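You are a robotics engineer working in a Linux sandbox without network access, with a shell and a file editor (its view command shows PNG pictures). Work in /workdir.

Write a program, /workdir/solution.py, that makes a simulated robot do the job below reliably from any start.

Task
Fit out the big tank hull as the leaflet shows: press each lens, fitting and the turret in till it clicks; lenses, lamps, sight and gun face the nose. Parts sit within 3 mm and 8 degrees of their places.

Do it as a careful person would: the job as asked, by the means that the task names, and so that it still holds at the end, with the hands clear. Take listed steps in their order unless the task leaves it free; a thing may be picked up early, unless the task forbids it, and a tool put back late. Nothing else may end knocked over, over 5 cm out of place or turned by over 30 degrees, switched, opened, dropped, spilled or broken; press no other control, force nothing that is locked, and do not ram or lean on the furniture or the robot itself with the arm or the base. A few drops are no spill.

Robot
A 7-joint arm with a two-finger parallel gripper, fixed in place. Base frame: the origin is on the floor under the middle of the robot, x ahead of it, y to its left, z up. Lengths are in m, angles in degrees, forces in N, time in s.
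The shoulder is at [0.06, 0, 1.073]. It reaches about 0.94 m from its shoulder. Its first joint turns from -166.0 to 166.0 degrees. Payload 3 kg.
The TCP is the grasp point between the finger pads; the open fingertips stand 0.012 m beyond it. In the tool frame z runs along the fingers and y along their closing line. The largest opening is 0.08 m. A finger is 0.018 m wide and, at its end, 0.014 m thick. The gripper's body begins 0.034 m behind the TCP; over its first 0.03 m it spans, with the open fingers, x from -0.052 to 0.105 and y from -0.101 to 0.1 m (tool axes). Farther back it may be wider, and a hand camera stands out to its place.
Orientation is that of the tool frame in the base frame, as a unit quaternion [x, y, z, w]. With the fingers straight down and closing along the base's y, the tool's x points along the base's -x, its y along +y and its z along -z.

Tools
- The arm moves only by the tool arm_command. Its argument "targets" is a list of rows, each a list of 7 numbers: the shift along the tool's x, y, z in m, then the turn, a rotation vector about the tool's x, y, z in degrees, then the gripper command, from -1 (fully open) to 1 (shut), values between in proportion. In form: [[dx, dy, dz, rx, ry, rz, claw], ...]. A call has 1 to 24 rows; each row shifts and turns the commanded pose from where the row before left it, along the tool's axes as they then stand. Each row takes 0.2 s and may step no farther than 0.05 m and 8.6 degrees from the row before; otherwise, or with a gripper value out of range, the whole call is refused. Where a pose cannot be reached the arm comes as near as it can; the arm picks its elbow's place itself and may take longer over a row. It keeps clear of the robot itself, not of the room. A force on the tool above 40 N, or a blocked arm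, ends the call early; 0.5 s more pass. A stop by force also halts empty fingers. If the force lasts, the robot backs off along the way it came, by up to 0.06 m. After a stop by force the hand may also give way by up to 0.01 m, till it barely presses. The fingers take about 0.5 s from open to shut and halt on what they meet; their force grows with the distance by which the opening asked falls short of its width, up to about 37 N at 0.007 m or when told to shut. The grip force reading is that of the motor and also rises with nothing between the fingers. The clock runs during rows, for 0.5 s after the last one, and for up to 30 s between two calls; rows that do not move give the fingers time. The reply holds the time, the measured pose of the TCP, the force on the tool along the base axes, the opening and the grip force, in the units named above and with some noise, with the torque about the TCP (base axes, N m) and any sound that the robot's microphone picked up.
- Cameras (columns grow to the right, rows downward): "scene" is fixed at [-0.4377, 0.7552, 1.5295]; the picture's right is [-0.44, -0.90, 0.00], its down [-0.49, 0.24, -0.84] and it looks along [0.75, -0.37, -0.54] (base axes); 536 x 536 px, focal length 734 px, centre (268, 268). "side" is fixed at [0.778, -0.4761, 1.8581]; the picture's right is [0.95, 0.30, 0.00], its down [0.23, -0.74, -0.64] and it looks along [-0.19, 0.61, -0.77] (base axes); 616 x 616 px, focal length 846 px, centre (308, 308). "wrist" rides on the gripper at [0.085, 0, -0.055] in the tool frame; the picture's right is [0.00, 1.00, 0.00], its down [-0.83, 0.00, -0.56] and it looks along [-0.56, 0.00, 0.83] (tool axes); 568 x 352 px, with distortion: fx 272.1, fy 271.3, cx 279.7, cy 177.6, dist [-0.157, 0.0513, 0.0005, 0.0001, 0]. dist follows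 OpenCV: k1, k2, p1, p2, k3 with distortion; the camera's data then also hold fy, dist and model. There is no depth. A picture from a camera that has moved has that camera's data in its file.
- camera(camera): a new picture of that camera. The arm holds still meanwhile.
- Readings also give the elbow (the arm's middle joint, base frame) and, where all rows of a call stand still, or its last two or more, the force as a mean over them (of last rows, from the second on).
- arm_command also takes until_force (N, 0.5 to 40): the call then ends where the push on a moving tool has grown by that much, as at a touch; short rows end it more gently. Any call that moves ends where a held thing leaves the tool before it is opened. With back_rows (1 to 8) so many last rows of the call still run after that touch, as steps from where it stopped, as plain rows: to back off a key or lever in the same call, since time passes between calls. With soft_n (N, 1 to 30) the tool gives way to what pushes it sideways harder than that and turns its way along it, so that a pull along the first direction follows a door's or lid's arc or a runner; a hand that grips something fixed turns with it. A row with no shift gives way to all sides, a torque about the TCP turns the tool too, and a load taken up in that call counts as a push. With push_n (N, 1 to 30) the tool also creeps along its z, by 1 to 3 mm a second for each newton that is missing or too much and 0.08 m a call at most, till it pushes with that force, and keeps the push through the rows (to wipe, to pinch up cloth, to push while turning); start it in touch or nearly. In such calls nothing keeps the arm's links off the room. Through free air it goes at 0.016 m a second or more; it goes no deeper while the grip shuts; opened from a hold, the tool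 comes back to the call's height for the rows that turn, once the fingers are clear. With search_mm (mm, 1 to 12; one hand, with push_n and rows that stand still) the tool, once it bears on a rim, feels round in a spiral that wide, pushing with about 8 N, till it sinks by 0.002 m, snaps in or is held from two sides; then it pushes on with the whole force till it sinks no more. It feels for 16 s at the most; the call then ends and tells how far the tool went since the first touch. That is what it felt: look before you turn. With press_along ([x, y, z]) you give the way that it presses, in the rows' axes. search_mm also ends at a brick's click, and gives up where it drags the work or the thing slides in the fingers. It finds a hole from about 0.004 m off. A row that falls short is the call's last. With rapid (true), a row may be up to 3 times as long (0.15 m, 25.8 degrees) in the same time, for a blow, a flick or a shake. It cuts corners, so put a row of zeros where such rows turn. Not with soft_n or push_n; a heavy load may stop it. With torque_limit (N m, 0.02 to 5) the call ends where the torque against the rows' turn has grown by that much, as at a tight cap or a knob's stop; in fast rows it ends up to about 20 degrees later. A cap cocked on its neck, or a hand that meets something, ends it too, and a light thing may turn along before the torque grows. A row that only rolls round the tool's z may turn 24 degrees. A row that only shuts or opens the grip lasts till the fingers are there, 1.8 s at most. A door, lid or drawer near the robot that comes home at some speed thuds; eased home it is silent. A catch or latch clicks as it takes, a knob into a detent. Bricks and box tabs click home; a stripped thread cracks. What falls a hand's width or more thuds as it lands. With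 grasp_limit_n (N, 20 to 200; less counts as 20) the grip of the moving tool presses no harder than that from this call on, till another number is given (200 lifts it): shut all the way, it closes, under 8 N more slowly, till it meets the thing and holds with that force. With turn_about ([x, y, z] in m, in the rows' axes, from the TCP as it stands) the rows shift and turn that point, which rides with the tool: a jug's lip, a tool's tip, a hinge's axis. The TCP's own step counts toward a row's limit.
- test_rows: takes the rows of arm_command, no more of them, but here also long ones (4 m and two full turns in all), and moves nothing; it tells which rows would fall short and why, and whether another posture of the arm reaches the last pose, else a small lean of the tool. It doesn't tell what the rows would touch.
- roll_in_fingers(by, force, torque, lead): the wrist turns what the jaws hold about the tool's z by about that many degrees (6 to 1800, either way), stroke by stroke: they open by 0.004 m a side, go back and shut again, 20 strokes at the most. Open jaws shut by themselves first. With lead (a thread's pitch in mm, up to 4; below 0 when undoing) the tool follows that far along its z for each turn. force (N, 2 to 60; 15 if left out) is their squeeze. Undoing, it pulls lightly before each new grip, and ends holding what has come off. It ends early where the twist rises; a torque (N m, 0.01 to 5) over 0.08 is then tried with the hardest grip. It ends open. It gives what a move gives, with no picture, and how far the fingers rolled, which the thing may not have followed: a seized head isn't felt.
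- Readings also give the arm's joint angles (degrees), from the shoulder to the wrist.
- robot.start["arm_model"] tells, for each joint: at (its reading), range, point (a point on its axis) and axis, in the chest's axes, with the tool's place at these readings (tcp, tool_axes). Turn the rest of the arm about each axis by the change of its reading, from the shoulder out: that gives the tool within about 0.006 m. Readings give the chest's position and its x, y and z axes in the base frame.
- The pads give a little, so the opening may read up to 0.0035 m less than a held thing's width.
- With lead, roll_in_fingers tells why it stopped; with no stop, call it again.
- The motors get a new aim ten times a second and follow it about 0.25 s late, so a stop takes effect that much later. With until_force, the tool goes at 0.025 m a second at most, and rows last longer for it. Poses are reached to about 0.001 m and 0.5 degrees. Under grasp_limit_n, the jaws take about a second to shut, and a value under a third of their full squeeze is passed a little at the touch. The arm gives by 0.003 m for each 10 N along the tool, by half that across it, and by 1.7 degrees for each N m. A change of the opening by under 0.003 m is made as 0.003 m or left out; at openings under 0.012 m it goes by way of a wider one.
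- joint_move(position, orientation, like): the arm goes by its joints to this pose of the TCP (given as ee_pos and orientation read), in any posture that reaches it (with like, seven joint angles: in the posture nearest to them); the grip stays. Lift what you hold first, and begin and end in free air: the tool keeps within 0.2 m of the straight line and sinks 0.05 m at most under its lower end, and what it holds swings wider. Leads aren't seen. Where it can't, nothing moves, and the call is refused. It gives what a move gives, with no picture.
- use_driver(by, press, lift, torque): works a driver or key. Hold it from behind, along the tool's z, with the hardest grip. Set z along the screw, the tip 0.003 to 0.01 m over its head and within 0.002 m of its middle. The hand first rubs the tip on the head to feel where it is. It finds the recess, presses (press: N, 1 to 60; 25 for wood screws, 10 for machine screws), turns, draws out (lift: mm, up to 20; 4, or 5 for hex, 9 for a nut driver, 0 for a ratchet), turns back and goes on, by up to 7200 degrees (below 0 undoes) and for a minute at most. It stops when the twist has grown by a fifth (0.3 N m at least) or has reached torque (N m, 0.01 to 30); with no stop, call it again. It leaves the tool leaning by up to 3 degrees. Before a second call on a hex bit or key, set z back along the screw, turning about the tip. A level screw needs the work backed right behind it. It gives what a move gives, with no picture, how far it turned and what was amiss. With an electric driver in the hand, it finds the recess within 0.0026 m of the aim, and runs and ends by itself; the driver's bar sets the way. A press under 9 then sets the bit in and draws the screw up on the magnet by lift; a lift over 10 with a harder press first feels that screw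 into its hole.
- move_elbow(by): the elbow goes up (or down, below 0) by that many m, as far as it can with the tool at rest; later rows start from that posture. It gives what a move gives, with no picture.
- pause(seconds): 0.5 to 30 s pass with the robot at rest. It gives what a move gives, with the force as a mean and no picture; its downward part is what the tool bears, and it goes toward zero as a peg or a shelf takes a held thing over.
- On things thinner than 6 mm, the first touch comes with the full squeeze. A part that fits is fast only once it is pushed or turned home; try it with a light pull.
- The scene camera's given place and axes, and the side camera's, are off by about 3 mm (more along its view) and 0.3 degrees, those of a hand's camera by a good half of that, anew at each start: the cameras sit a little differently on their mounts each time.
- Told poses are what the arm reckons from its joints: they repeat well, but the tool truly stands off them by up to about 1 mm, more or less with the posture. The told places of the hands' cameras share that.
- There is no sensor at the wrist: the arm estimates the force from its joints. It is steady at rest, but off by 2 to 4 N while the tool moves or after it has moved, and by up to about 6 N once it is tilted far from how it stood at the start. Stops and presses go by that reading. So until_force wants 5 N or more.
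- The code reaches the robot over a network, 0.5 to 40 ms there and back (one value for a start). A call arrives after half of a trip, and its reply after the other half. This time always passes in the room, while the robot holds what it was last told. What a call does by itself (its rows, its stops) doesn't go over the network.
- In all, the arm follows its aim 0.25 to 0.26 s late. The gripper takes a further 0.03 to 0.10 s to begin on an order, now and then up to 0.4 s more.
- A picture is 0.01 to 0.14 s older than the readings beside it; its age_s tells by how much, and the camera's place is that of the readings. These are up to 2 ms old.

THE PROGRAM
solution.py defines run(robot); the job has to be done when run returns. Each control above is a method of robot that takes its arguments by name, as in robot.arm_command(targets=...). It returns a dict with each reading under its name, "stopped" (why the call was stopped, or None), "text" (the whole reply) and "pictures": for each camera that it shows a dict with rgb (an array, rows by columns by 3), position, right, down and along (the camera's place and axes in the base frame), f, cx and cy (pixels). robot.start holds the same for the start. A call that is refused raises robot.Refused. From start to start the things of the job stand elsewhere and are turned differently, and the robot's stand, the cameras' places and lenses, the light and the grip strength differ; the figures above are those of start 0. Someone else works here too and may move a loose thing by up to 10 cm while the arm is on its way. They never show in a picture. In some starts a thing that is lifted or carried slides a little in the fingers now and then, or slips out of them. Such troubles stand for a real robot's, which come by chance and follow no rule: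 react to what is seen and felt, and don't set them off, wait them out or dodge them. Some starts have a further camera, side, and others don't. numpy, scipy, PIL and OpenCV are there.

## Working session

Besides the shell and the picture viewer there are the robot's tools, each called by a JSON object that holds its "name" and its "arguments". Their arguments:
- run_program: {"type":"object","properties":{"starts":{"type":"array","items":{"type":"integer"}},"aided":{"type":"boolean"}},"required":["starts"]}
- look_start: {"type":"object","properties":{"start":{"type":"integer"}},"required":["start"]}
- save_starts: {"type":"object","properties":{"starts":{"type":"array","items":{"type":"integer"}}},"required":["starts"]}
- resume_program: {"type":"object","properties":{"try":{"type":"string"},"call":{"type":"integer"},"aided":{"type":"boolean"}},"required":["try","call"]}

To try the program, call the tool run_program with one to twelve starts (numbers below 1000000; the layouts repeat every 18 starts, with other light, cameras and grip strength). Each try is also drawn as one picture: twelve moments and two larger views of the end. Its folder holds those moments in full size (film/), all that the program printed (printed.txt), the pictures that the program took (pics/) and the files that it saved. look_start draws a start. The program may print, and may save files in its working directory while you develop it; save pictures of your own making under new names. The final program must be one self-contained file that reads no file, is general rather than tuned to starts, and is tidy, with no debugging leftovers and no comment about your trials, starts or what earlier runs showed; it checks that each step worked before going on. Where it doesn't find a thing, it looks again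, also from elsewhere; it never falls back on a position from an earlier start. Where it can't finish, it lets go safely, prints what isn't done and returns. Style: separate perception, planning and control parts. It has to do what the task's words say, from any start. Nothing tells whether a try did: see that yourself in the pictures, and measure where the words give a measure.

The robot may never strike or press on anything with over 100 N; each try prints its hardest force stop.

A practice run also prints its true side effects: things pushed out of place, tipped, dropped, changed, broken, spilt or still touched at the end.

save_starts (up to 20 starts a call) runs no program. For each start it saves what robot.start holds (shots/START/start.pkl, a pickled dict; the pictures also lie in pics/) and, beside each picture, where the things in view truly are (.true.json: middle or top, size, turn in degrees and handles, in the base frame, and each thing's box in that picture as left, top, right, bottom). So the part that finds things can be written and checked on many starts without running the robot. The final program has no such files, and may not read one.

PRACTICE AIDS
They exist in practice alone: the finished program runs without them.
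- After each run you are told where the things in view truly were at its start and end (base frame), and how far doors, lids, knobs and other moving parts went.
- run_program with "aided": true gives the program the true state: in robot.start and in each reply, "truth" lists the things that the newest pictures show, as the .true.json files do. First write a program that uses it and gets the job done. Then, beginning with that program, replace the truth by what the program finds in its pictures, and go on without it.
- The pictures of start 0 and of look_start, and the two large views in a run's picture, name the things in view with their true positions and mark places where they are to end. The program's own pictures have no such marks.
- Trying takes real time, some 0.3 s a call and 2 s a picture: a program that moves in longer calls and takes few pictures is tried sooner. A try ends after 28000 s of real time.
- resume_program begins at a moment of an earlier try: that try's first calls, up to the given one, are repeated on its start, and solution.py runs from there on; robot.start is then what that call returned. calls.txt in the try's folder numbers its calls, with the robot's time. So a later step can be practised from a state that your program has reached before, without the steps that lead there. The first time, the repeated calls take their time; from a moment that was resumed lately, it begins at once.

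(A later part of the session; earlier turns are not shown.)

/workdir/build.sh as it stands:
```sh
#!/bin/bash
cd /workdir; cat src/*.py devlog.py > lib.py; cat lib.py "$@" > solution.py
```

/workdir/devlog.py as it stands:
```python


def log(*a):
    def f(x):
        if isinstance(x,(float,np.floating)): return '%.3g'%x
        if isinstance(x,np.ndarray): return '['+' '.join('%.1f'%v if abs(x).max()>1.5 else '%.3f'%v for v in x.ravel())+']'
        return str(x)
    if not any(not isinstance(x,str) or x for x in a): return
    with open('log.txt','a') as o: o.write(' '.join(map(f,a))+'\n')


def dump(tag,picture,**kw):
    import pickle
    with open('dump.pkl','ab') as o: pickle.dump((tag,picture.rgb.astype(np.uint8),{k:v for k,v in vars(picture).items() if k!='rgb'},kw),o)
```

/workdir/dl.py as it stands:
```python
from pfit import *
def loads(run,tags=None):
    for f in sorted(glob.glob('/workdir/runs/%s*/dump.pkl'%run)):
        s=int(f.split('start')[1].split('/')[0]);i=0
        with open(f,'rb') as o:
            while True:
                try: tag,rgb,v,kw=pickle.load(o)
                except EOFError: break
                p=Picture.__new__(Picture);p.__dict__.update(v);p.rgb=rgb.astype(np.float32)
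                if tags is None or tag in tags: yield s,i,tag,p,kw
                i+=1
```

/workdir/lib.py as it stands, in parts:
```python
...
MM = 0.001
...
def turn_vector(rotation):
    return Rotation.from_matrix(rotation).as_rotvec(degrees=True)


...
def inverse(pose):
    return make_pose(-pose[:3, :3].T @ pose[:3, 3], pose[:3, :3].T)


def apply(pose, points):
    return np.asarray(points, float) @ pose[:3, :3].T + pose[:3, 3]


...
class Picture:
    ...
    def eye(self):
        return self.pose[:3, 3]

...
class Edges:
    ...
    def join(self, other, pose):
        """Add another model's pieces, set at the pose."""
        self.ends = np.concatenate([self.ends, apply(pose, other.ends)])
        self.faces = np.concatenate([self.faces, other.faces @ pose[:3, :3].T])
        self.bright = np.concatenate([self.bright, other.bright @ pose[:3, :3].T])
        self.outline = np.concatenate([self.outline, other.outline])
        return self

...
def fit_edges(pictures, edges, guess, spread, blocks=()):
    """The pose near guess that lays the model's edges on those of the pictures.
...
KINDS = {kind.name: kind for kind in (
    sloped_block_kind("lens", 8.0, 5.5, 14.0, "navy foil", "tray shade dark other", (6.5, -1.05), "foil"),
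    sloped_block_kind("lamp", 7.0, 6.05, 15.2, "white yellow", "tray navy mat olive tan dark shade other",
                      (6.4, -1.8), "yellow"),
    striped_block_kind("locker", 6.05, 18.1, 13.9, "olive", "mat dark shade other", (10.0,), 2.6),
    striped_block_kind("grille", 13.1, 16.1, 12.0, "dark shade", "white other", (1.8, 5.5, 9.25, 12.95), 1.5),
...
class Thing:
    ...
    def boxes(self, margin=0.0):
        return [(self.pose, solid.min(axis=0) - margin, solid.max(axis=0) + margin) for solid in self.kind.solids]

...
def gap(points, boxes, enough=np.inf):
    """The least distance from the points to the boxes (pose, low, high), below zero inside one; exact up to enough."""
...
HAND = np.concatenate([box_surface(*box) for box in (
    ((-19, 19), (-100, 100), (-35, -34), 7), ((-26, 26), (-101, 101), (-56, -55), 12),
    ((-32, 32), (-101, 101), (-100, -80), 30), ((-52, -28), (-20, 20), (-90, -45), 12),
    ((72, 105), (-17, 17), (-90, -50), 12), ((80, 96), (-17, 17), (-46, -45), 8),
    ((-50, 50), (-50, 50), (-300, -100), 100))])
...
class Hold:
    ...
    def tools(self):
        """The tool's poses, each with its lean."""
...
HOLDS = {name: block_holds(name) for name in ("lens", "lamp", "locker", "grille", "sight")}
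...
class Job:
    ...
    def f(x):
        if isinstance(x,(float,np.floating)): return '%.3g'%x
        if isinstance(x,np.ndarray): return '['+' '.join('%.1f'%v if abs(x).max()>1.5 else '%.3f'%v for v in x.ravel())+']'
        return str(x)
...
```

{"name": "resume_program", "arguments": {"try": "027_start138", "call": 290}}

```text
start 138: the program ran to its end; ended at 331 s after 26 calls; force stops 0; side effects: big turret is still touched; picture: runs/033_start138/film.png
truly, at the start (base frame, m): big tank hull middle [0.612, 0.403, 0.769], turned -61.0 degrees; foil lens block middle [0.399, 0.435, 0.752], turned -33.0 degrees; foil lens block middle [0.65, 0.179, 0.752], turned -53.0 degrees; model headlamp middle [0.339, 0.48, 0.753], turned -45.0 degrees; model headlamp middle [0.691, 0.135, 0.753], turned -37.0 degrees; big stowage locker middle [0.447, 0.499, 0.752], turned -34.0 degrees; big stowage locker middle [0.697, 0.231, 0.752], turned -51.0 degrees; engine grille middle [0.379, 0.55, 0.752], turned -42.0 degrees; engine grille middle [0.757, 0.277, 0.752], turned -43.0 degrees; model fuel drum middle [0.494, 0.57, 0.756], turned -31.0 degrees; model fuel drum middle [0.808, 0.322, 0.756], turned -52.0 degrees; big gun turret middle [0.825, 0.186, 0.767], turned -47.0 degrees; foil gun sight middle [0.734, 0.086, 0.753], turned -52.0 degrees; round cupola middle [0.43, 0.618, 0.751], turned -37.0 degrees
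truly, at the end (base frame, m): big tank hull middle [0.612, 0.403, 0.769], turned -61.0 degrees; foil lens block middle [0.548, 0.398, 0.8], turned -61.0 degrees; foil lens block middle [0.574, 0.352, 0.8], turned -61.0 degrees; model headlamp middle [0.514, 0.401, 0.8], turned -60.0 degrees; model headlamp middle [0.559, 0.321, 0.8], turned -61.0 degrees; big stowage locker middle [0.585, 0.446, 0.801], turned -60.0 degrees; big stowage locker middle [0.635, 0.358, 0.801], turned -60.0 degrees; engine grille middle [0.651, 0.451, 0.8], turned -61.0 degrees; engine grille middle [0.673, 0.412, 0.8], turned -61.0 degrees; model fuel drum middle [0.691, 0.472, 0.797], turned 119.0 degrees; model fuel drum middle [0.712, 0.435, 0.797], turned -61.0 degrees; big gun turret middle [0.811, 0.182, 0.779], turned -40.0 degrees; foil gun sight middle [0.734, 0.086, 0.753], turned -52.0 degrees; round cupola middle [0.43, 0.618, 0.751], turned -37.0 degrees; blue kitting tray middle [0.771, 0.204, 0.747], turned -47.0 degrees; leaflet middle [0.796, 0.554, 0.883], turned -45.0 degrees
14.28877598253856 28.8
gripped 0.78 [-0. -0.  0.] [0. 0. 0.] 54.1 [-1.4  0.3  0.9] None
lift 0.78 [-0. -0. -0.] [-0.  0.  0.] 54.1 [ 0.4 -0.9  0.5] None
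rest 0.79 [ 0.  0. -0.] [0. 0. 0.] 54.1 [ 0.4 -1.   0.8] None
rest 0.81 [-0. -0.  0.] [-0.  0.  0.] 54.1 [ 0.5 -1.1  0.7] None
rest 0.78 [-0.   0.1 -0. ] [-0.  0.  0.] 54.1 [ 0.5 -1.   0.8] None
out 0.015 0.81 [ 0.   4.9 -1.5] [-3.1  0.3 -0.2] 53.6 [0.1 0.3 0.7] None
back 0.78 [ 0.   4.9 -1.5] [-3.1  0.3 -0.2] 53.6 [-0.2 -1.3  0.7] None
out 0.045 0.80 [ 0.   5.2 -1.6] [-3.   0.1 -0.2] 53.6 [0.1 1.  1.7] None
back 0.76 [ 0.   5.  -1.6] [-3.1  0.4 -0.2] 53.6 [ 0.2 -2.1  0.8] None
out 0.015 0.79 [-0.   5.2 -1.6] [-3.   0.2 -0.2] 53.6 [-0.5 -0.6  1.4] None
back 0.78 [-0.   5.2 -1.6] [-3.1  0.2 -0.2] 53.6 [-0.9 -0.1  0.5] None
out 0.045 0.80 [-0.   5.3 -1.7] [-3.   0.3 -0.2] 53.6 [-1.1 -1.  -0.5] None
back 0.78 [-0.1  5.4 -1.7] [-3.1  0.2 -0.1] 53.4 [-0.2  1.7 -0.3] None
```

```bash
cd /workdir; ./build.sh; cat > t15.py <<'E'
import pickle,sys,copy
from dl import *
import lib
lib.log=lambda *a:None
k=KINDS['turret']
def inhand(p,held):
    q=copy.copy(p);q.pose=inverse(p.tool)@p.pose;q.tool=np.eye(4)
    return fit_edges([q],k.edges,held,[3*MM,0.5*MM,2*MM,1,4,1])
def show(h,f):
    d=inverse(h)@f.pose
    return '%.2f/%d '%(f.support,f.pieces)+' '.join('%5.1f'%v for v in (*(d[:3,3]*1e3),*turn_vector(d[:3,:3])))
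for run in sys.argv[1:]:
    for s,i,tag,p,kw in loads(run,('gripped','inhand')):
        if kw['kind']=='turret' and p.opening>.03:
            print(('\n%s_%d '%(run,s) if tag=='gripped' else ' | ')+show(kw['held'],inhand(p,kw['held'])),end='')
E
OMP_NUM_THREADS=1 python t15.py 020 024 028 032 | cut -c1-190
```

```text
020_100 0.66/101  -0.2  -0.3   0.3   0.2   0.5   0.1 | 0.67/101  -0.1   0.0   0.5   0.3   0.6   0.0
020_101 0.86/106  -0.1  -0.5   0.6  -0.2   0.3  -0.2 | 0.78/106  -0.1  -0.4   0.5  -0.1   0.3  -0.2
020_102 0.75/76  -0.0  -1.0   0.5  -0.3   0.4  -0.1 | 0.76/75  -0.0  -0.7   0.5  -0.2   0.1  -0.1
020_103 0.76/105  -0.1  -0.3   0.4  -0.0   0.3   0.2 | 0.65/103  -0.1  -0.6   0.3  -0.2   0.3   0.2
020_104 0.78/69  -0.1  -0.3  -0.1   0.3   0.2  -0.1 | 0.71/69  -0.3  -0.7   0.1   0.1   0.2   0.0
020_105 0.74/38  -0.0  -0.6   0.6   0.6   0.0   0.3 | 0.82/38  -0.1  -0.7   0.3   0.2   0.1   0.3
020_106 0.88/101   0.1  -0.4   0.2  -0.2   0.1   0.4 | 0.83/101   0.1  -0.4   0.2  -0.2   0.2   0.2
020_107 0.88/40  -0.1  -0.7   0.7   0.7  -0.0   0.0 | 0.72/40  -0.1  -0.5   0.2   0.1  -0.1   0.1
020_108 0.77/102   0.3   0.5  -0.5  -0.2  -0.6   0.2 | 0.73/102   0.1   0.5  -0.5  -0.1  -0.2   0.1
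020_109 0.79/100  -0.0  -0.2   0.1  -0.2   0.1   0.0 | 0.78/100  -0.0   0.0   0.1   0.1   0.1   0.1
020_110 0.84/38  -0.0  -0.7   0.9   0.2  -0.0   0.1 | 0.79/38   0.4  -1.6   1.1   0.3   0.2  -0.3
020_111 0.88/106  -0.0  -0.2  -0.3  -0.2   0.1  -0.4 | 0.84/106   0.1  -0.2  -0.2  -0.2  -0.1  -0.4
024_112 0.92/106   0.0   0.0   0.4  -0.3   0.1  -0.0 | 0.87/106   0.1   0.1   0.4  -0.3  -0.0  -0.1
024_113 0.88/106  -0.1  -0.2   1.2  -0.0   0.4   0.1 | 0.91/106  -0.1  -0.1   1.3   0.0   0.4   0.1
024_114 0.69/95  -0.0  -0.1   0.5  -0.2   0.3  -0.2 | 0.71/94  -0.1  -0.4   0.6  -0.5   0.2  -0.1
024_115 0.88/106  -0.3  -0.2   0.2  -0.1   0.7  -0.3 | 0.82/106  -0.2  -0.2   0.2  -0.1   0.6  -0.3
024_116 0.85/106  -0.0  -0.7  -0.5  -0.1  -0.0  -0.1 | 0.86/106  -0.1  -0.8  -0.6  -0.1   0.1  -0.1
024_117 0.85/106   0.1  -0.6   0.3  -0.1  -0.1   0.2 | 0.80/106   0.0  -0.7   0.5  -0.0   0.0   0.5
024_118 0.55/101  -0.1   1.4   0.6  -2.0   0.4  -0.2 | 0.60/103  -0.1   0.3   0.3   0.1   0.0  -0.0
024_119 0.89/106  -0.2  -0.8   0.3  -0.2   0.3   0.0 | 0.88/106  -0.2  -0.8   0.3  -0.2   0.3   0.0
024_120 0.78/74   0.0  -0.4   0.4  -0.1   0.1   0.2 | 0.76/74   0.0  -0.6   0.4  -0.2   0.0   0.2
024_121 0.66/50  -0.1  -4.9   1.1  -2.8  -0.0   0.6 | 0.76/68   0.7  -0.9   0.4   0.2  -0.4  -0.2
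024_122 0.60/67  -0.4  -2.0   0.9  -0.7   0.4   0.3 | 0.51/67  -0.4  -2.2   0.9  -0.8   0.3   0.3
024_123 0.72/50   0.0  -4.4   1.2  -2.6  -0.2   0.4 | 0.55/66   0.0  -3.5   1.3  -0.9   0.7  -0.3
028_135 0.87/106  -0.1  -0.3   0.6  -0.2   0.3   0.1 | 0.79/106  -0.1  -0.3   0.7  -0.2   0.4   0.4
028_138 0.80/75   0.0  -0.5   0.4  -0.2   0.0   0.3 | 0.67/75   0.1  -0.6   0.5  -0.2  -0.1   0.3
032_112 0.90/106  -0.0  -0.6   0.3  -0.4   0.3   0.3 | 0.88/106   0.0  -0.5   0.3  -0.3   0.2   0.3 | 0.90/106   0.0  -0.6   0.3  -0.4   0.1   0.3 | 0.92/106   0.0  -0.5   0.3  -0.2   0.2   
032_117 0.89/106  -0.0  -0.8   0.1  -0.1   0.2  -0.0 | 0.81/106  -0.1  -0.8   0.2  -0.0   0.2   0.1 | 0.80/106   0.0  -0.8   0.2  -0.0  -0.0   0.1 | 0.79/106  -0.1  -0.8   0.2   0.0   0.2   
032_135 0.90/106   0.0  -0.7   0.4  -0.2   0.1  -0.1 | 0.79/106   0.1  -0.8   0.4  -0.2  -0.2   0.0 | 0.77/106   0.0  -3.4   1.5  -5.6  -0.1   0.0
032_135 0.91/106  -0.1  -0.2   0.2  -0.1   0.3  -0.0 | 0.83/106  -0.2  -0.2   0.3  -0.0   0.4   0.2
032_138 0.79/75  -0.2  -0.2   0.2  -0.0   0.6  -0.2 | 0.69/75  -0.1  -0.7   0.4  -0.1   0.4  -0.3 | 0.76/76   0.7  -1.5   0.9   0.2  -0.1  -0.7 | 0.71/75   0.8  -1.5   1.0   0.2  -0.3  -0.7
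032_138 0.76/76  -0.1  -0.6   0.3  -0.2   0.2   0.0 | 0.65/68   0.4   0.6  -0.5  -4.6  -0.8  -0.1
032_138 0.71/75   0.1  -0.8   0.5  -0.1  -0.1   0.3 | 0.64/72   0.2   1.6  -0.5  -2.1  -0.0  -0.1
032_138 0.75/76   0.1  -0.9   0.4  -0.1  -0.2  -0.1 | 0.70/76   0.4  -1.5   0.6  -0.2  -0.5  -0.2 | 0.77/77   1.2   3.8   0.2   1.6  -0.8  -0.8 | 0.70/77   0.8   4.1  -0.1   1.4  -0.5  -0.5
032_138 0.65/68  -0.3  -0.7   0.2  -0.1   0.1   0.1
032_138 0.79/96  -0.1  -1.0   0.3  -0.2   0.4   0.4 | 0.76/97  -0.1  -0.9   0.3  -0.1   0.4   0.3
```

```bash
cd /workdir; python - <<'E'
from lib import *
t=Thing(KINDS['turret'],np.eye(4))
for hold in HOLDS['turret']:
    print([(l,'%s'%('gun' if tool[1,0]<0 else 'tail'),int(np.sign(tool[0:3,2]@Y*-np.sign(tool[1,0]))),round(gap(apply(tool,HAND),t.boxes())*1e3,1)) for tool,l in hold.tools() if gap(apply(tool,HAND),t.boxes())<0.012])
E
grep -h '^turret' runs/0{17,19,20,24}*/log.txt | sed 's/.*(//' | awk '{print $2,$3}' | sort | uniq -c; grep -H '^turret' runs/024_start12[123]/log.txt runs/020_start1{05,07,10}/log.txt
```

```text
[]
[(26, 'gun', 1, np.float64(8.4)), (31, 'gun', 1, np.float64(-0.1))]
[(np.int64(31), 'gun', -1, np.float64(7.1)), (31, 'gun', 1, np.float64(10.4)), (20, 'tail', 1, np.float64(6.3)), (26, 'tail', 1, np.float64(-1.6)), (31, 'tail', 1, np.float64(-5.6))]
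      1 0.0064, 14)
      1 0.0064, 20)
      2 0.0064, 26)
      2 0.0064, 31)
      7 0.0543, 0)
     13 0.0545, 0)
     12 0.0545, 14)
      3 0.0545, 20)
      6 0.0545, 26)
     10 0.0545, 31)
      1 [572.2 712.9
      1 [628.5 674.7
      1 [628.6 674.3
      1 [908.9 110.8
      1 [911.7 162.3
      1 [912.4 111.0
      1 [912.7 161.9
      1 [922.5 183.3
      1 [924.4 229.4
      1 [925.2 229.2
      1 [928.5 195.0
runs/024_start121/log.txt:turret [911.3 162.5 745.2] (32, 0.0545, 26)
runs/024_start122/log.txt:turret [884.0 167.2 745.6] (16, 0.0545, 26)
runs/024_start123/log.txt:turret [868.6 230.5 744.4] (19, 0.0545, 26)
runs/020_start105/log.txt:turret [869.6 231.0 745.5] (20, 0.0545, 31)
runs/020_start107/log.txt:turret [882.7 224.2 745.9] (24, 0.0545, 31)
runs/020_start110/log.txt:turret [557.7 679.1 745.2] (18, 0.0545, 31)
```

```bash
cd /workdir && ls && wc -l src/*.py && cat final.sh build.sh
```

```text
Z.npy
__pycache__
a1.py
a2.py
a3.py
a4.py
a4a.txt
a4b.txt
a5.py
a6.py
ba.py
build.sh
c1.py
c2.py
c3.py
cal4.pkl
cal6_3.pkl
cal6_6.pkl
dev.py
devlog.py
dl.py
ds.py
err.py
f1.py
final.sh
final_027.py
final_027b.py
h1.py
h2.py
h3.py
h_drop.py
h_off.py
h_probe.py
h_probe2.py
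h_slip.py
hz.py
l1.py
layouts.pkl
lib.py
log.txt
m1.py
o1.py
p1.py
pairs.pkl
pairs.py
pfit.py
pics
pstat.py
pstat2.py
pstat3.py
ptr.py
rp.py
runs
shots
slides.py
solution.py
src
src_019
src_020
src_023
src_024
src_027
start0
summ.py
t1.py
t10.py
t11.py
t12.py
t13.py
t14.pkl
t14.py
t15.py
t2.py
t3.py
t4.py
t4.txt
t5.py
t6.py
t7.py
t8.py
t8a.txt
t8b.txt
t9.py
v
x1.py
x2.py
x3.py
x4.py
x5.py
x6.py
x7.py
x8.py
x9.py
xlib.py
    81 src/10_geometry.py
   248 src/20_edges.py
   113 src/25_colours.py
   286 src/30_kit.py
   500 src/40_find.py
   437 src/50_plan.py
   117 src/60_arm.py
   396 src/70_job.py
  2178 total
#!/bin/bash
# tidy build: no logging
cd /workdir; cat src/*.py | grep -v '^\s*\(log\|dump\)(' | python -c "
import sys,re
s=sys.stdin.read()
s=re.sub(r'\n+(# =====)',r'\n\n\n\1',s)
sys.stdout.write(s)" > solution.py; python -m py_compile solution.py; grep -n 'log(\|dump(' solution.py | grep -v 'np.log('
#!/bin/bash
cd /workdir; cat src/*.py devlog.py > lib.py; cat lib.py "$@" > solution.py
```

```bash
cd /workdir && cat src/70_job.py
```

```text
# ================================================== the job

def backed(tool, distance):
    return shifted(tool, -distance * tool[:3, 2])


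class NotFound(Setback):
    """A thing did not show anywhere."""


class Job:
    WIDE_VIEW, CLOSE_VIEW = 0.31, 0.19      # heights of the hand camera over the mat
    HOVER = 0.05
    ATTEMPTS = 30                           # for each kind of part
    REGRASPS = 3                            # after so many slides in a row, a part is tried in its slot as it is

    def __init__(self, robot):
        self.arm = Arm(robot)
        self.reach = self.arm.reach
        self.bench = Bench()
        self.plan = Planner(self.reach, self.bench)
        self.load = None
        self.hull_in_doubt = False
        self.last_seen = {}     # for kinds of which a part has gone missing, where it was
        self.tried = []         # the places at which the hand has gone for a part
        self.transfers = {}     # for filled slots, how the part was brought there

    # ---- looking

    def go(self, goal):
        self.arm.move(*self.plan.route(self.arm.tool, goal, self.load))

    def look_at(self, target, height, swivel=0.0):
        if not self.load:
            self.arm.want_opening(0.08)
        self.go(self.plan.view(target, height, swivel))
        return Paint(self.arm.look())

    def look_round(self, part, count):
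        """So many close pictures of the part, from the sides that show it best."""
        height = self.CLOSE_VIEW + part.body[:, 2].min() - self.bench.level
        return [self.look_at(part.middle, height, swivel) for swivel in sorted(self.plan.swivels(part, height)[:count])]

    def in_hand(self):
        return [Thing(self.load.part.kind, self.arm.tool @ self.load.held)] if self.load else []

    def seek_hull(self, likely):
        """Look for the hull at the likely place, then all round the robot; returns the picture that shows it."""
        bench = self.bench
        bearing = 0.0 if likely is None else self.reach.bearing(likely)
        around = [self.reach.shoulder + turn(Z, bearing + angle) @ X * 0.68
                  for angle in (0, 20, -20, 45, -45, 70, -70, 95, -95)]
        for target in ([] if likely is None else [likely]) + around:
            paint = self.look_at(target, self.WIDE_VIEW)
            if bench.spot_hull(paint, self.in_hand()):
                log("seek hull", bench.hull.merit, bench.hull.place, heading(bench.hull.pose[:3, 0]))
                return paint
        raise NotFound("the hull was not found")

    def renew_hull(self):
        """Find the hull afresh."""
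        self.seek_hull(self.bench.hull.place)
        self.hull_in_doubt = not self.bench.follow_hull(self.look_at(self.bench.hull.place, self.CLOSE_VIEW).picture)

    def survey(self):
        """Find the hull, map the mat and list the parts on the trays."""
        bench = self.bench
        paints = [self.seek_hull(find_work_area(self.arm.fixed_views(), self.reach))]
        bearing = self.reach.bearing(bench.hull.place)
        across = bench.hull.pose[:3, 0]
        paints += [self.look_at(bench.hull.place + side * 0.22 * across, self.WIDE_VIEW) for side in (1, -1)]
        bench.floor = Floor(paints, bench.hull, bearing)
        for offset in (-0.04, 0.0, 0.04):
            paint = self.look_at(bench.hull.place + offset * bench.floor.outward, self.CLOSE_VIEW)
            if not bench.follow_hull(paint.picture):
                self.renew_hull()
        log("floor", "%.1f" % (bench.level * 1e3), *[tray.place for tray in bench.floor.trays])
        for tray in sorted(bench.floor.trays, key=lambda tray: tray.place @ across):
            for offset in (-0.06, 0.06):
                paints.append(self.look_at(tray.place + offset * bench.floor.outward, self.CLOSE_VIEW))
                bench.take_stock(paints[-1])
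        bench.floor = Floor(paints, bench.hull, bearing)

    def note_lost(self, kind, place):
        """A part of this kind lies somewhere near the place, any way up."""
        self.last_seen[kind] = place
        self.bench.dropped.add(kind)

    def inspect(self, part):
        """Look at the part from three sides to learn how it lies; tells whether it is there."""
        return self.bench.confirm(self.look_round(part, 3), part)

    def search(self, kind, near):
        """Look over the bench till one more loose part of this kind shows."""
        bench = self.bench
        known = [part for part in bench.loose if part.kind is kind]
        for target, height, swivel in self.plan.search_views(near):
            paint = self.look_at(target, height, swivel)
            dump("search", paint.picture, kind=kind.name)
            bench.take_stock(paint)
            fresh = [part for part in bench.loose if part.kind is kind and part not in known]
            if any(bench.plausible(part) and self.inspect(part) for part in fresh or bench.strays(paint, kind)):
                return
        bench.dismissed.clear()
        raise NotFound(f"no loose {kind.name} was found")

    # ---- handling

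    def approach(self, part, grasp):
        """Check the part from close by and bring the open fingers round it; returns the tool's pose aimed at."""
        arm, bench, expected = self.arm, self.bench, part.pose
        hover = backed(part.pose @ grasp.tool, self.HOVER)
        paints = self.look_round(part, 1) if bench.share_hidden(part, apply(hover, arm.mount[:3, 3])) > 0.3 else []
        arm.want_opening(grasp.opening)
        self.go(hover)
        log("  hidden", bench.share_hidden(part, apply(hover, arm.mount[:3, 3])))
        bench.take_stock(paints[0] if paints else Paint(arm.look()), wanted=part)
        log("  close look", part.merit, difference(expected, part.pose)[0] * 1e3, difference(expected, part.pose)[1], part.place * 1e3, heading(part.pose[:3, 0]), arm.joints)
        if part not in bench.loose:
            self.last_seen[part.kind] = expected[:3, 3]
            raise Setback(f"the {part.kind.name} was not where it had been")
        tool = part.pose @ grasp.tool
        if difference(expected, part.pose)[1] > 15 or not self.plan.has_room(tool, grasp.opening, part):
            raise Setback(f"the {part.kind.name} needs another grasp")
        if arm.feel_toward(backed(tool, 0.025), 12.0) and arm.feel_toward(backed(tool, 0.6 * MM), 7.0):
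            arm.settle_at(tool)
        if difference(arm.tool, tool)[0] > 3 * MM:
            part.failed_grasps.append(tool)
            part.doubtful = self.hull_in_doubt = True
            arm.move(backed(tool, self.HOVER), step=0.01)
            raise Setback(f"the hand did not get to the {part.kind.name}")
        return tool

    def take(self, part, grasp):
        """Grip the part and lift it."""
        arm = self.arm
        tool = self.approach(part, grasp)
        arm.set_opening(0.0)
        log("  gripped", arm.opening * 1e3, (inverse(tool) @ arm.tool)[:3, 3] * 1e3, turn_vector((inverse(tool) @ arm.tool)[:3, :3]), arm.force)
        if not grasp.hold.matches(arm.opening):
            part.failed_grasps.append(tool)
            part.refuted.append(part.pose)
            part.doubtful = True
            if arm.opening < 1.5 * MM:
                self.bench.dismiss(part)
                self.last_seen[part.kind] = part.middle
            self.let_go(grasp.opening)
            raise Setback(f"the grip on the {part.kind.name} was not right")
        miss = inverse(arm.tool) @ tool
        between_pads = make_pose(miss[:3, 3] * [1, 0, 1], turn(Y, turn_vector(miss[:3, :3])[1]))
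        self.load = load = Load(part, grasp, between_pads @ inverse(grasp.tool), arm.opening)
        self.bench.loose.remove(part)
        if self.bench.share_hidden(part, apply(arm.tool, arm.mount[:3, 3])) == 0:
            load.picture = arm.look()
        arm.move(shifted(arm.tool, 0.012 * Z), step=6 * MM)
        if load.picture is None:
            arm.move(self.plan.lifted(arm.tool, load))
            load.picture = arm.look()
        dump("gripped", load.picture, kind=part.kind.name, held=load.held)

    def let_go(self, opening):
        arm = self.arm
        arm.set_opening(opening)
        self.load = None
        clear = backed(arm.tool, 0.024)
        if not arm.follow([clear], 8 * MM):
            arm.move(clear, step=8 * MM)

    def still_holding(self):
        return self.arm.opening > 0.4 * self.load.width

    def check_load(self, picture):
        """See whether the part still sits in the fingers as it did."""
        load, part = self.load, self.load.part
        dump("inhand", picture, kind=part.kind.name, held=load.held, hull=self.bench.hull.pose, filled=[slot.filled for slot in self.bench.slots])
        if abs(self.arm.opening - load.width) > 2 * MM:
            raise Setback(f"the {part.kind.name} has moved in the fingers")
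        if part.slides < self.REGRASPS and load.picture and has_slid(part.kind, load.held, load.picture, picture):
            part.slides += 1
            raise Setback(f"the {part.kind.name} has slid in the fingers")

    def set_down(self, pose):
        """Lower the load till it touches down, and let go of it."""
        arm, load, part = self.arm, self.load, self.load.part
        self.go(shifted(load.tool_for(pose), 0.014 * Z))
        arm.follow([shifted(load.tool_for(pose), -0.003 * Z)], MM, until_force=5.0)
        log("  set down", (arm.tool - load.tool_for(pose))[:3, 3] * 1e3, turn_vector((inverse(load.tool_for(pose)) @ arm.tool)[:3, :3]), arm.force)
        if not self.still_holding():
            raise Setback(f"the {part.kind.name} slipped out")
        part.doubtful |= load.grasp.hold.slack > 0 or not self.bench.stands_ready(part)
        part.refuted = [pose @ inverse(part.pose) @ wrong for wrong in part.refuted]
        part.pose = self.bench.come_to_rest(Thing(part.kind, pose))
        self.bench.loose.append(part)
        self.let_go(self.plan.leaving_opening(arm.tool, load))

    def line_up(self, slot, turned):
        """Bring the load over its slot by sight; returns the tool's pose with the part seated."""
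        arm, bench, load = self.arm, self.bench, self.load
        for _ in range(4):
            expected = load.tool_for(bench.seat(slot) @ turned)
            self.go(self.plan.lifted(expected, load))
            picture = arm.look()
            self.check_load(picture)
            if not bench.follow_hull(picture, self.in_hand()):
                self.seek_hull(bench.hull.place)
                continue
            seated = load.tool_for(bench.seat(slot) @ turned)
            distance, angle = difference(expected, seated)
            log("  lined up", distance * 1e3, angle, arm.joints)
            if distance < 6 * MM and angle < 4.0:
                return seated
        raise Setback(f"the {slot.kind.name} could not be lined up")

    def press_in(self, slot, transfer):
        """Press the load into its slot till it clicks, and let go of it. Where it meets the rim, shift it a little."""
        arm = self.arm
        for offset in (0.0, 2.2 * MM, -2.2 * MM):
            seated = self.line_up(slot, transfer.turn)
            mouth = shifted(seated, (slot.depth + 2 * MM) * Z + offset * np.cross(seated[:3, 1], Z))
            arm.move(shifted(mouth, 3 * MM * Z), step=0.01)
            arm.move(mouth)
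            arm.press(slot.depth + 5 * MM, free_run=arm.tool[2, 3] - seated[2, 3] - slot.entry)
            clicked = arm.heard_snap()
            log("  pressed", clicked, (arm.tool - seated)[:3, 3] * 1e3)
            if not self.still_holding():
                raise Setback(f"the {slot.kind.name} slipped out")
            if clicked or arm.tool[2, 3] - seated[2, 3] < slot.entry:
                slot.filled, self.transfers[slot] = True, transfer
                self.let_go(transfer.leaving)
                slot.fast = slot.clicked = clicked or arm.heard_snap()
                return
        slot.refusals += 1
        self.hull_in_doubt = transfer.part.doubtful = True
        transfer.part.refuted.append(transfer.part.pose)
        raise Setback(f"the {slot.kind.name} did not go in")

    def thumb_in(self, slot):
        """Press on a part that stands in its slot with the shut fingertips."""
        arm = self.arm
        slot.thumbed += 1
        self.go(self.plan.lifted(arm.tool))
        if not self.bench.follow_hull(arm.look()):
            self.renew_hull()
        tool = self.plan.thumb(slot)
        if tool is None:
            raise Setback(f"the {slot.kind.name} cannot be pressed from above")
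        arm.set_opening(0.0)
        self.go(shifted(tool, 0.014 * Z))
        arm.move(shifted(tool, 0.008 * Z))
        arm.press(0.012, past_click=True)
        log("  THUMB", slot.kind.name, arm.snapped, (arm.tool - tool)[:3, 3] * 1e3)
        level = abs(arm.tool[2, 3] - tool[2, 3]) < 2 * MM
        slot.fast = slot.clicked = arm.heard_snap() or (slot.clicked and level)
        if slot.fast and slot.carrier:
            slot.carrier.fast = True
        arm.move(shifted(arm.tool, 0.015 * Z))
        if not slot.fast and (slot.thumbed >= 2 or not level):
            self.pull_out(slot)

    def pull_out(self, slot):
        """Take a part that will not click out of its slot, in the grasp that brought it there."""
        arm, transfer = self.arm, self.transfers.pop(slot)
        part, grasp, seat = transfer.part, transfer.grasp, self.bench.seat(slot)
        slot.filled, slot.clicked, slot.thumbed = False, False, 0
        self.note_lost(slot.kind, seat[:3, 3])
        tool = shifted(seat @ transfer.turn @ grasp.tool, 1.5 * MM * Z)
        if self.plan.has_room(tool, transfer.leaving, part):
            arm.want_opening(transfer.leaving)
            self.go(backed(tool, 0.03))
            if arm.feel_toward(tool, 7.0):
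                arm.set_opening(0.0)
            log("  PULL", slot.kind.name, arm.opening * 1e3, (arm.tool - tool)[:3, 3] * 1e3)
            if arm.stopped or not grasp.hold.matches(arm.opening):
                self.let_go(transfer.leaving)
            else:
                self.load, part.doubtful = Load(part, grasp, inverse(grasp.tool), arm.opening), True
                arm.move(shifted(arm.tool, 0.012 * Z), step=3 * MM)
        raise Setback(f"the {slot.kind.name} did not click")

    def advance(self, parts):
        """Press one of these parts into its slot, or else make a move that helps toward that."""
        bench, plan = self.bench, self.plan

        def urgency(part):
            tries = sum(np.linalg.norm(place - part.middle) < 0.015 for place in self.tried)
            return bench.on_hull(part.middle) + self.reach.radius(part.place) - 0.4 * tries

        for part in sorted(parts, key=urgency, reverse=True):
            slot = bench.nearest_free_slot(part)
            fitting = plan.fitting(part, slot)
            transfer = fitting or plan.tipping(part) or plan.staging(part, slot) or plan.clearing(part)
            log(part.kind.name, part.place * 1e3, transfer and (round(transfer.cost), round(float(transfer.grasp.hold.width), 4), round(np.degrees(np.arccos(min(1, -(transfer.part.pose @ transfer.grasp.tool)[2, 2]))))))
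            if transfer:
                log(*([] if fitting else ["  staging", transfer.part.kind.name, transfer.goal[:3, 3] * 1e3, transfer.part.pose[:3, 2], transfer.goal[:3, 2]]))
                self.tried.append(part.middle)
                self.take(transfer.part, transfer.grasp)
                if fitting:
                    self.press_in(slot, transfer)
                else:
                    self.set_down(transfer.goal)
                return
            part.doubtful = True
        raise Setback(f"no grasp suits the {parts[0].kind.name}")

    def work_on(self, kind):
        """Take the next step toward filling the free slots of this kind."""
        bench = self.bench
        parts = bench.candidates(kind)
        doubtful = [part for part in parts if part.doubtful]
        if doubtful:
            place = doubtful[0].middle
            bench.take_stock(self.look_at(place, self.CLOSE_VIEW + 0.03), wanted=doubtful[0])
            if not self.inspect(doubtful[0]):
                self.last_seen[kind] = place
        elif len(parts) < len(bench.free_slots(kind)) and (kind in self.last_seen or not parts):
            self.search(kind, self.last_seen.pop(kind, bench.hull.place))
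        else:
            self.advance(parts)

    def empty_hand(self):
        """Put the load back where it was taken from, or note that it has slipped out."""
        part = self.load.part
        self.arm.set_opening(0.0)
        if self.still_holding():
            self.set_down(part.pose)
        else:
            self.note_lost(part.kind, (part.middle + self.in_hand()[0].middle) / 2)
            self.load = None
            log("LOST at", self.last_seen[part.kind] * 1e3)

    def fit_all(self, kind):
        """Work on till all parts of this kind are fast in their slots, or the attempts are used up."""
        bench = self.bench
        for _ in range(self.ATTEMPTS):
            for place in self.arm.heard_pops():
                bench.doubt_slots(place)
            unsure = [slot for slot in bench.slots if slot.filled and not slot.fast and slot.thumbed < 3]
            try:
                if self.load:
                    self.empty_hand()
                elif self.hull_in_doubt:
                    self.renew_hull()
                elif unsure:
                    self.thumb_in(unsure[-1])
                elif bench.free_slots(kind):
                    self.work_on(kind)
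                else:
                    return
            except Setback as setback:
                print("Setback:", setback)
                log("SETBACK", setback)
                if isinstance(setback, NotFound) and not bench.candidates(kind):
                    return

    def fit_out(self):
        """Survey the bench, go through the leaflet's steps, and once more through those that are left undone."""
        slots = self.bench.slots
        for _ in range(3):
            try:
                self.survey()
                break
            except Setback as setback:
                print("Setback:", setback)
        else:
            return
        for kind in 2 * list(dict.fromkeys(slot.kind for slot in slots)):
            undone = [slot for slot in slots if slot.kind is kind and not slot.fast]
            if undone and all(slot.carrier is None or slot.carrier.fast for slot in undone):
                self.fit_all(kind)

    def withdraw(self):
        """Put down what is still in the fingers, if need be right where the hand is, and take the hand clear."""
        arm = self.arm
        with suppress(Setback):
            if self.load:
                self.empty_hand()
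        with suppress(Setback):
            if self.load:
                arm.feel_toward(shifted(arm.tool, (self.bench.level + FINGERTIP - arm.tool[2, 3]) * Z), 5.0)
                self.let_go(self.load.width + 6 * MM)
            arm.move(shifted(self.plan.lifted(arm.tool), 0.06 * Z))

    def report(self):
        undone = [slot.kind.name for slot in self.bench.slots if not slot.fast]
        print("Not fitted: " + ", ".join(undone) if undone else "All parts have clicked home.")


def run(robot):
    job = Job(robot)
    try:
        job.fit_out()
    finally:
        job.withdraw()
        job.report()
```

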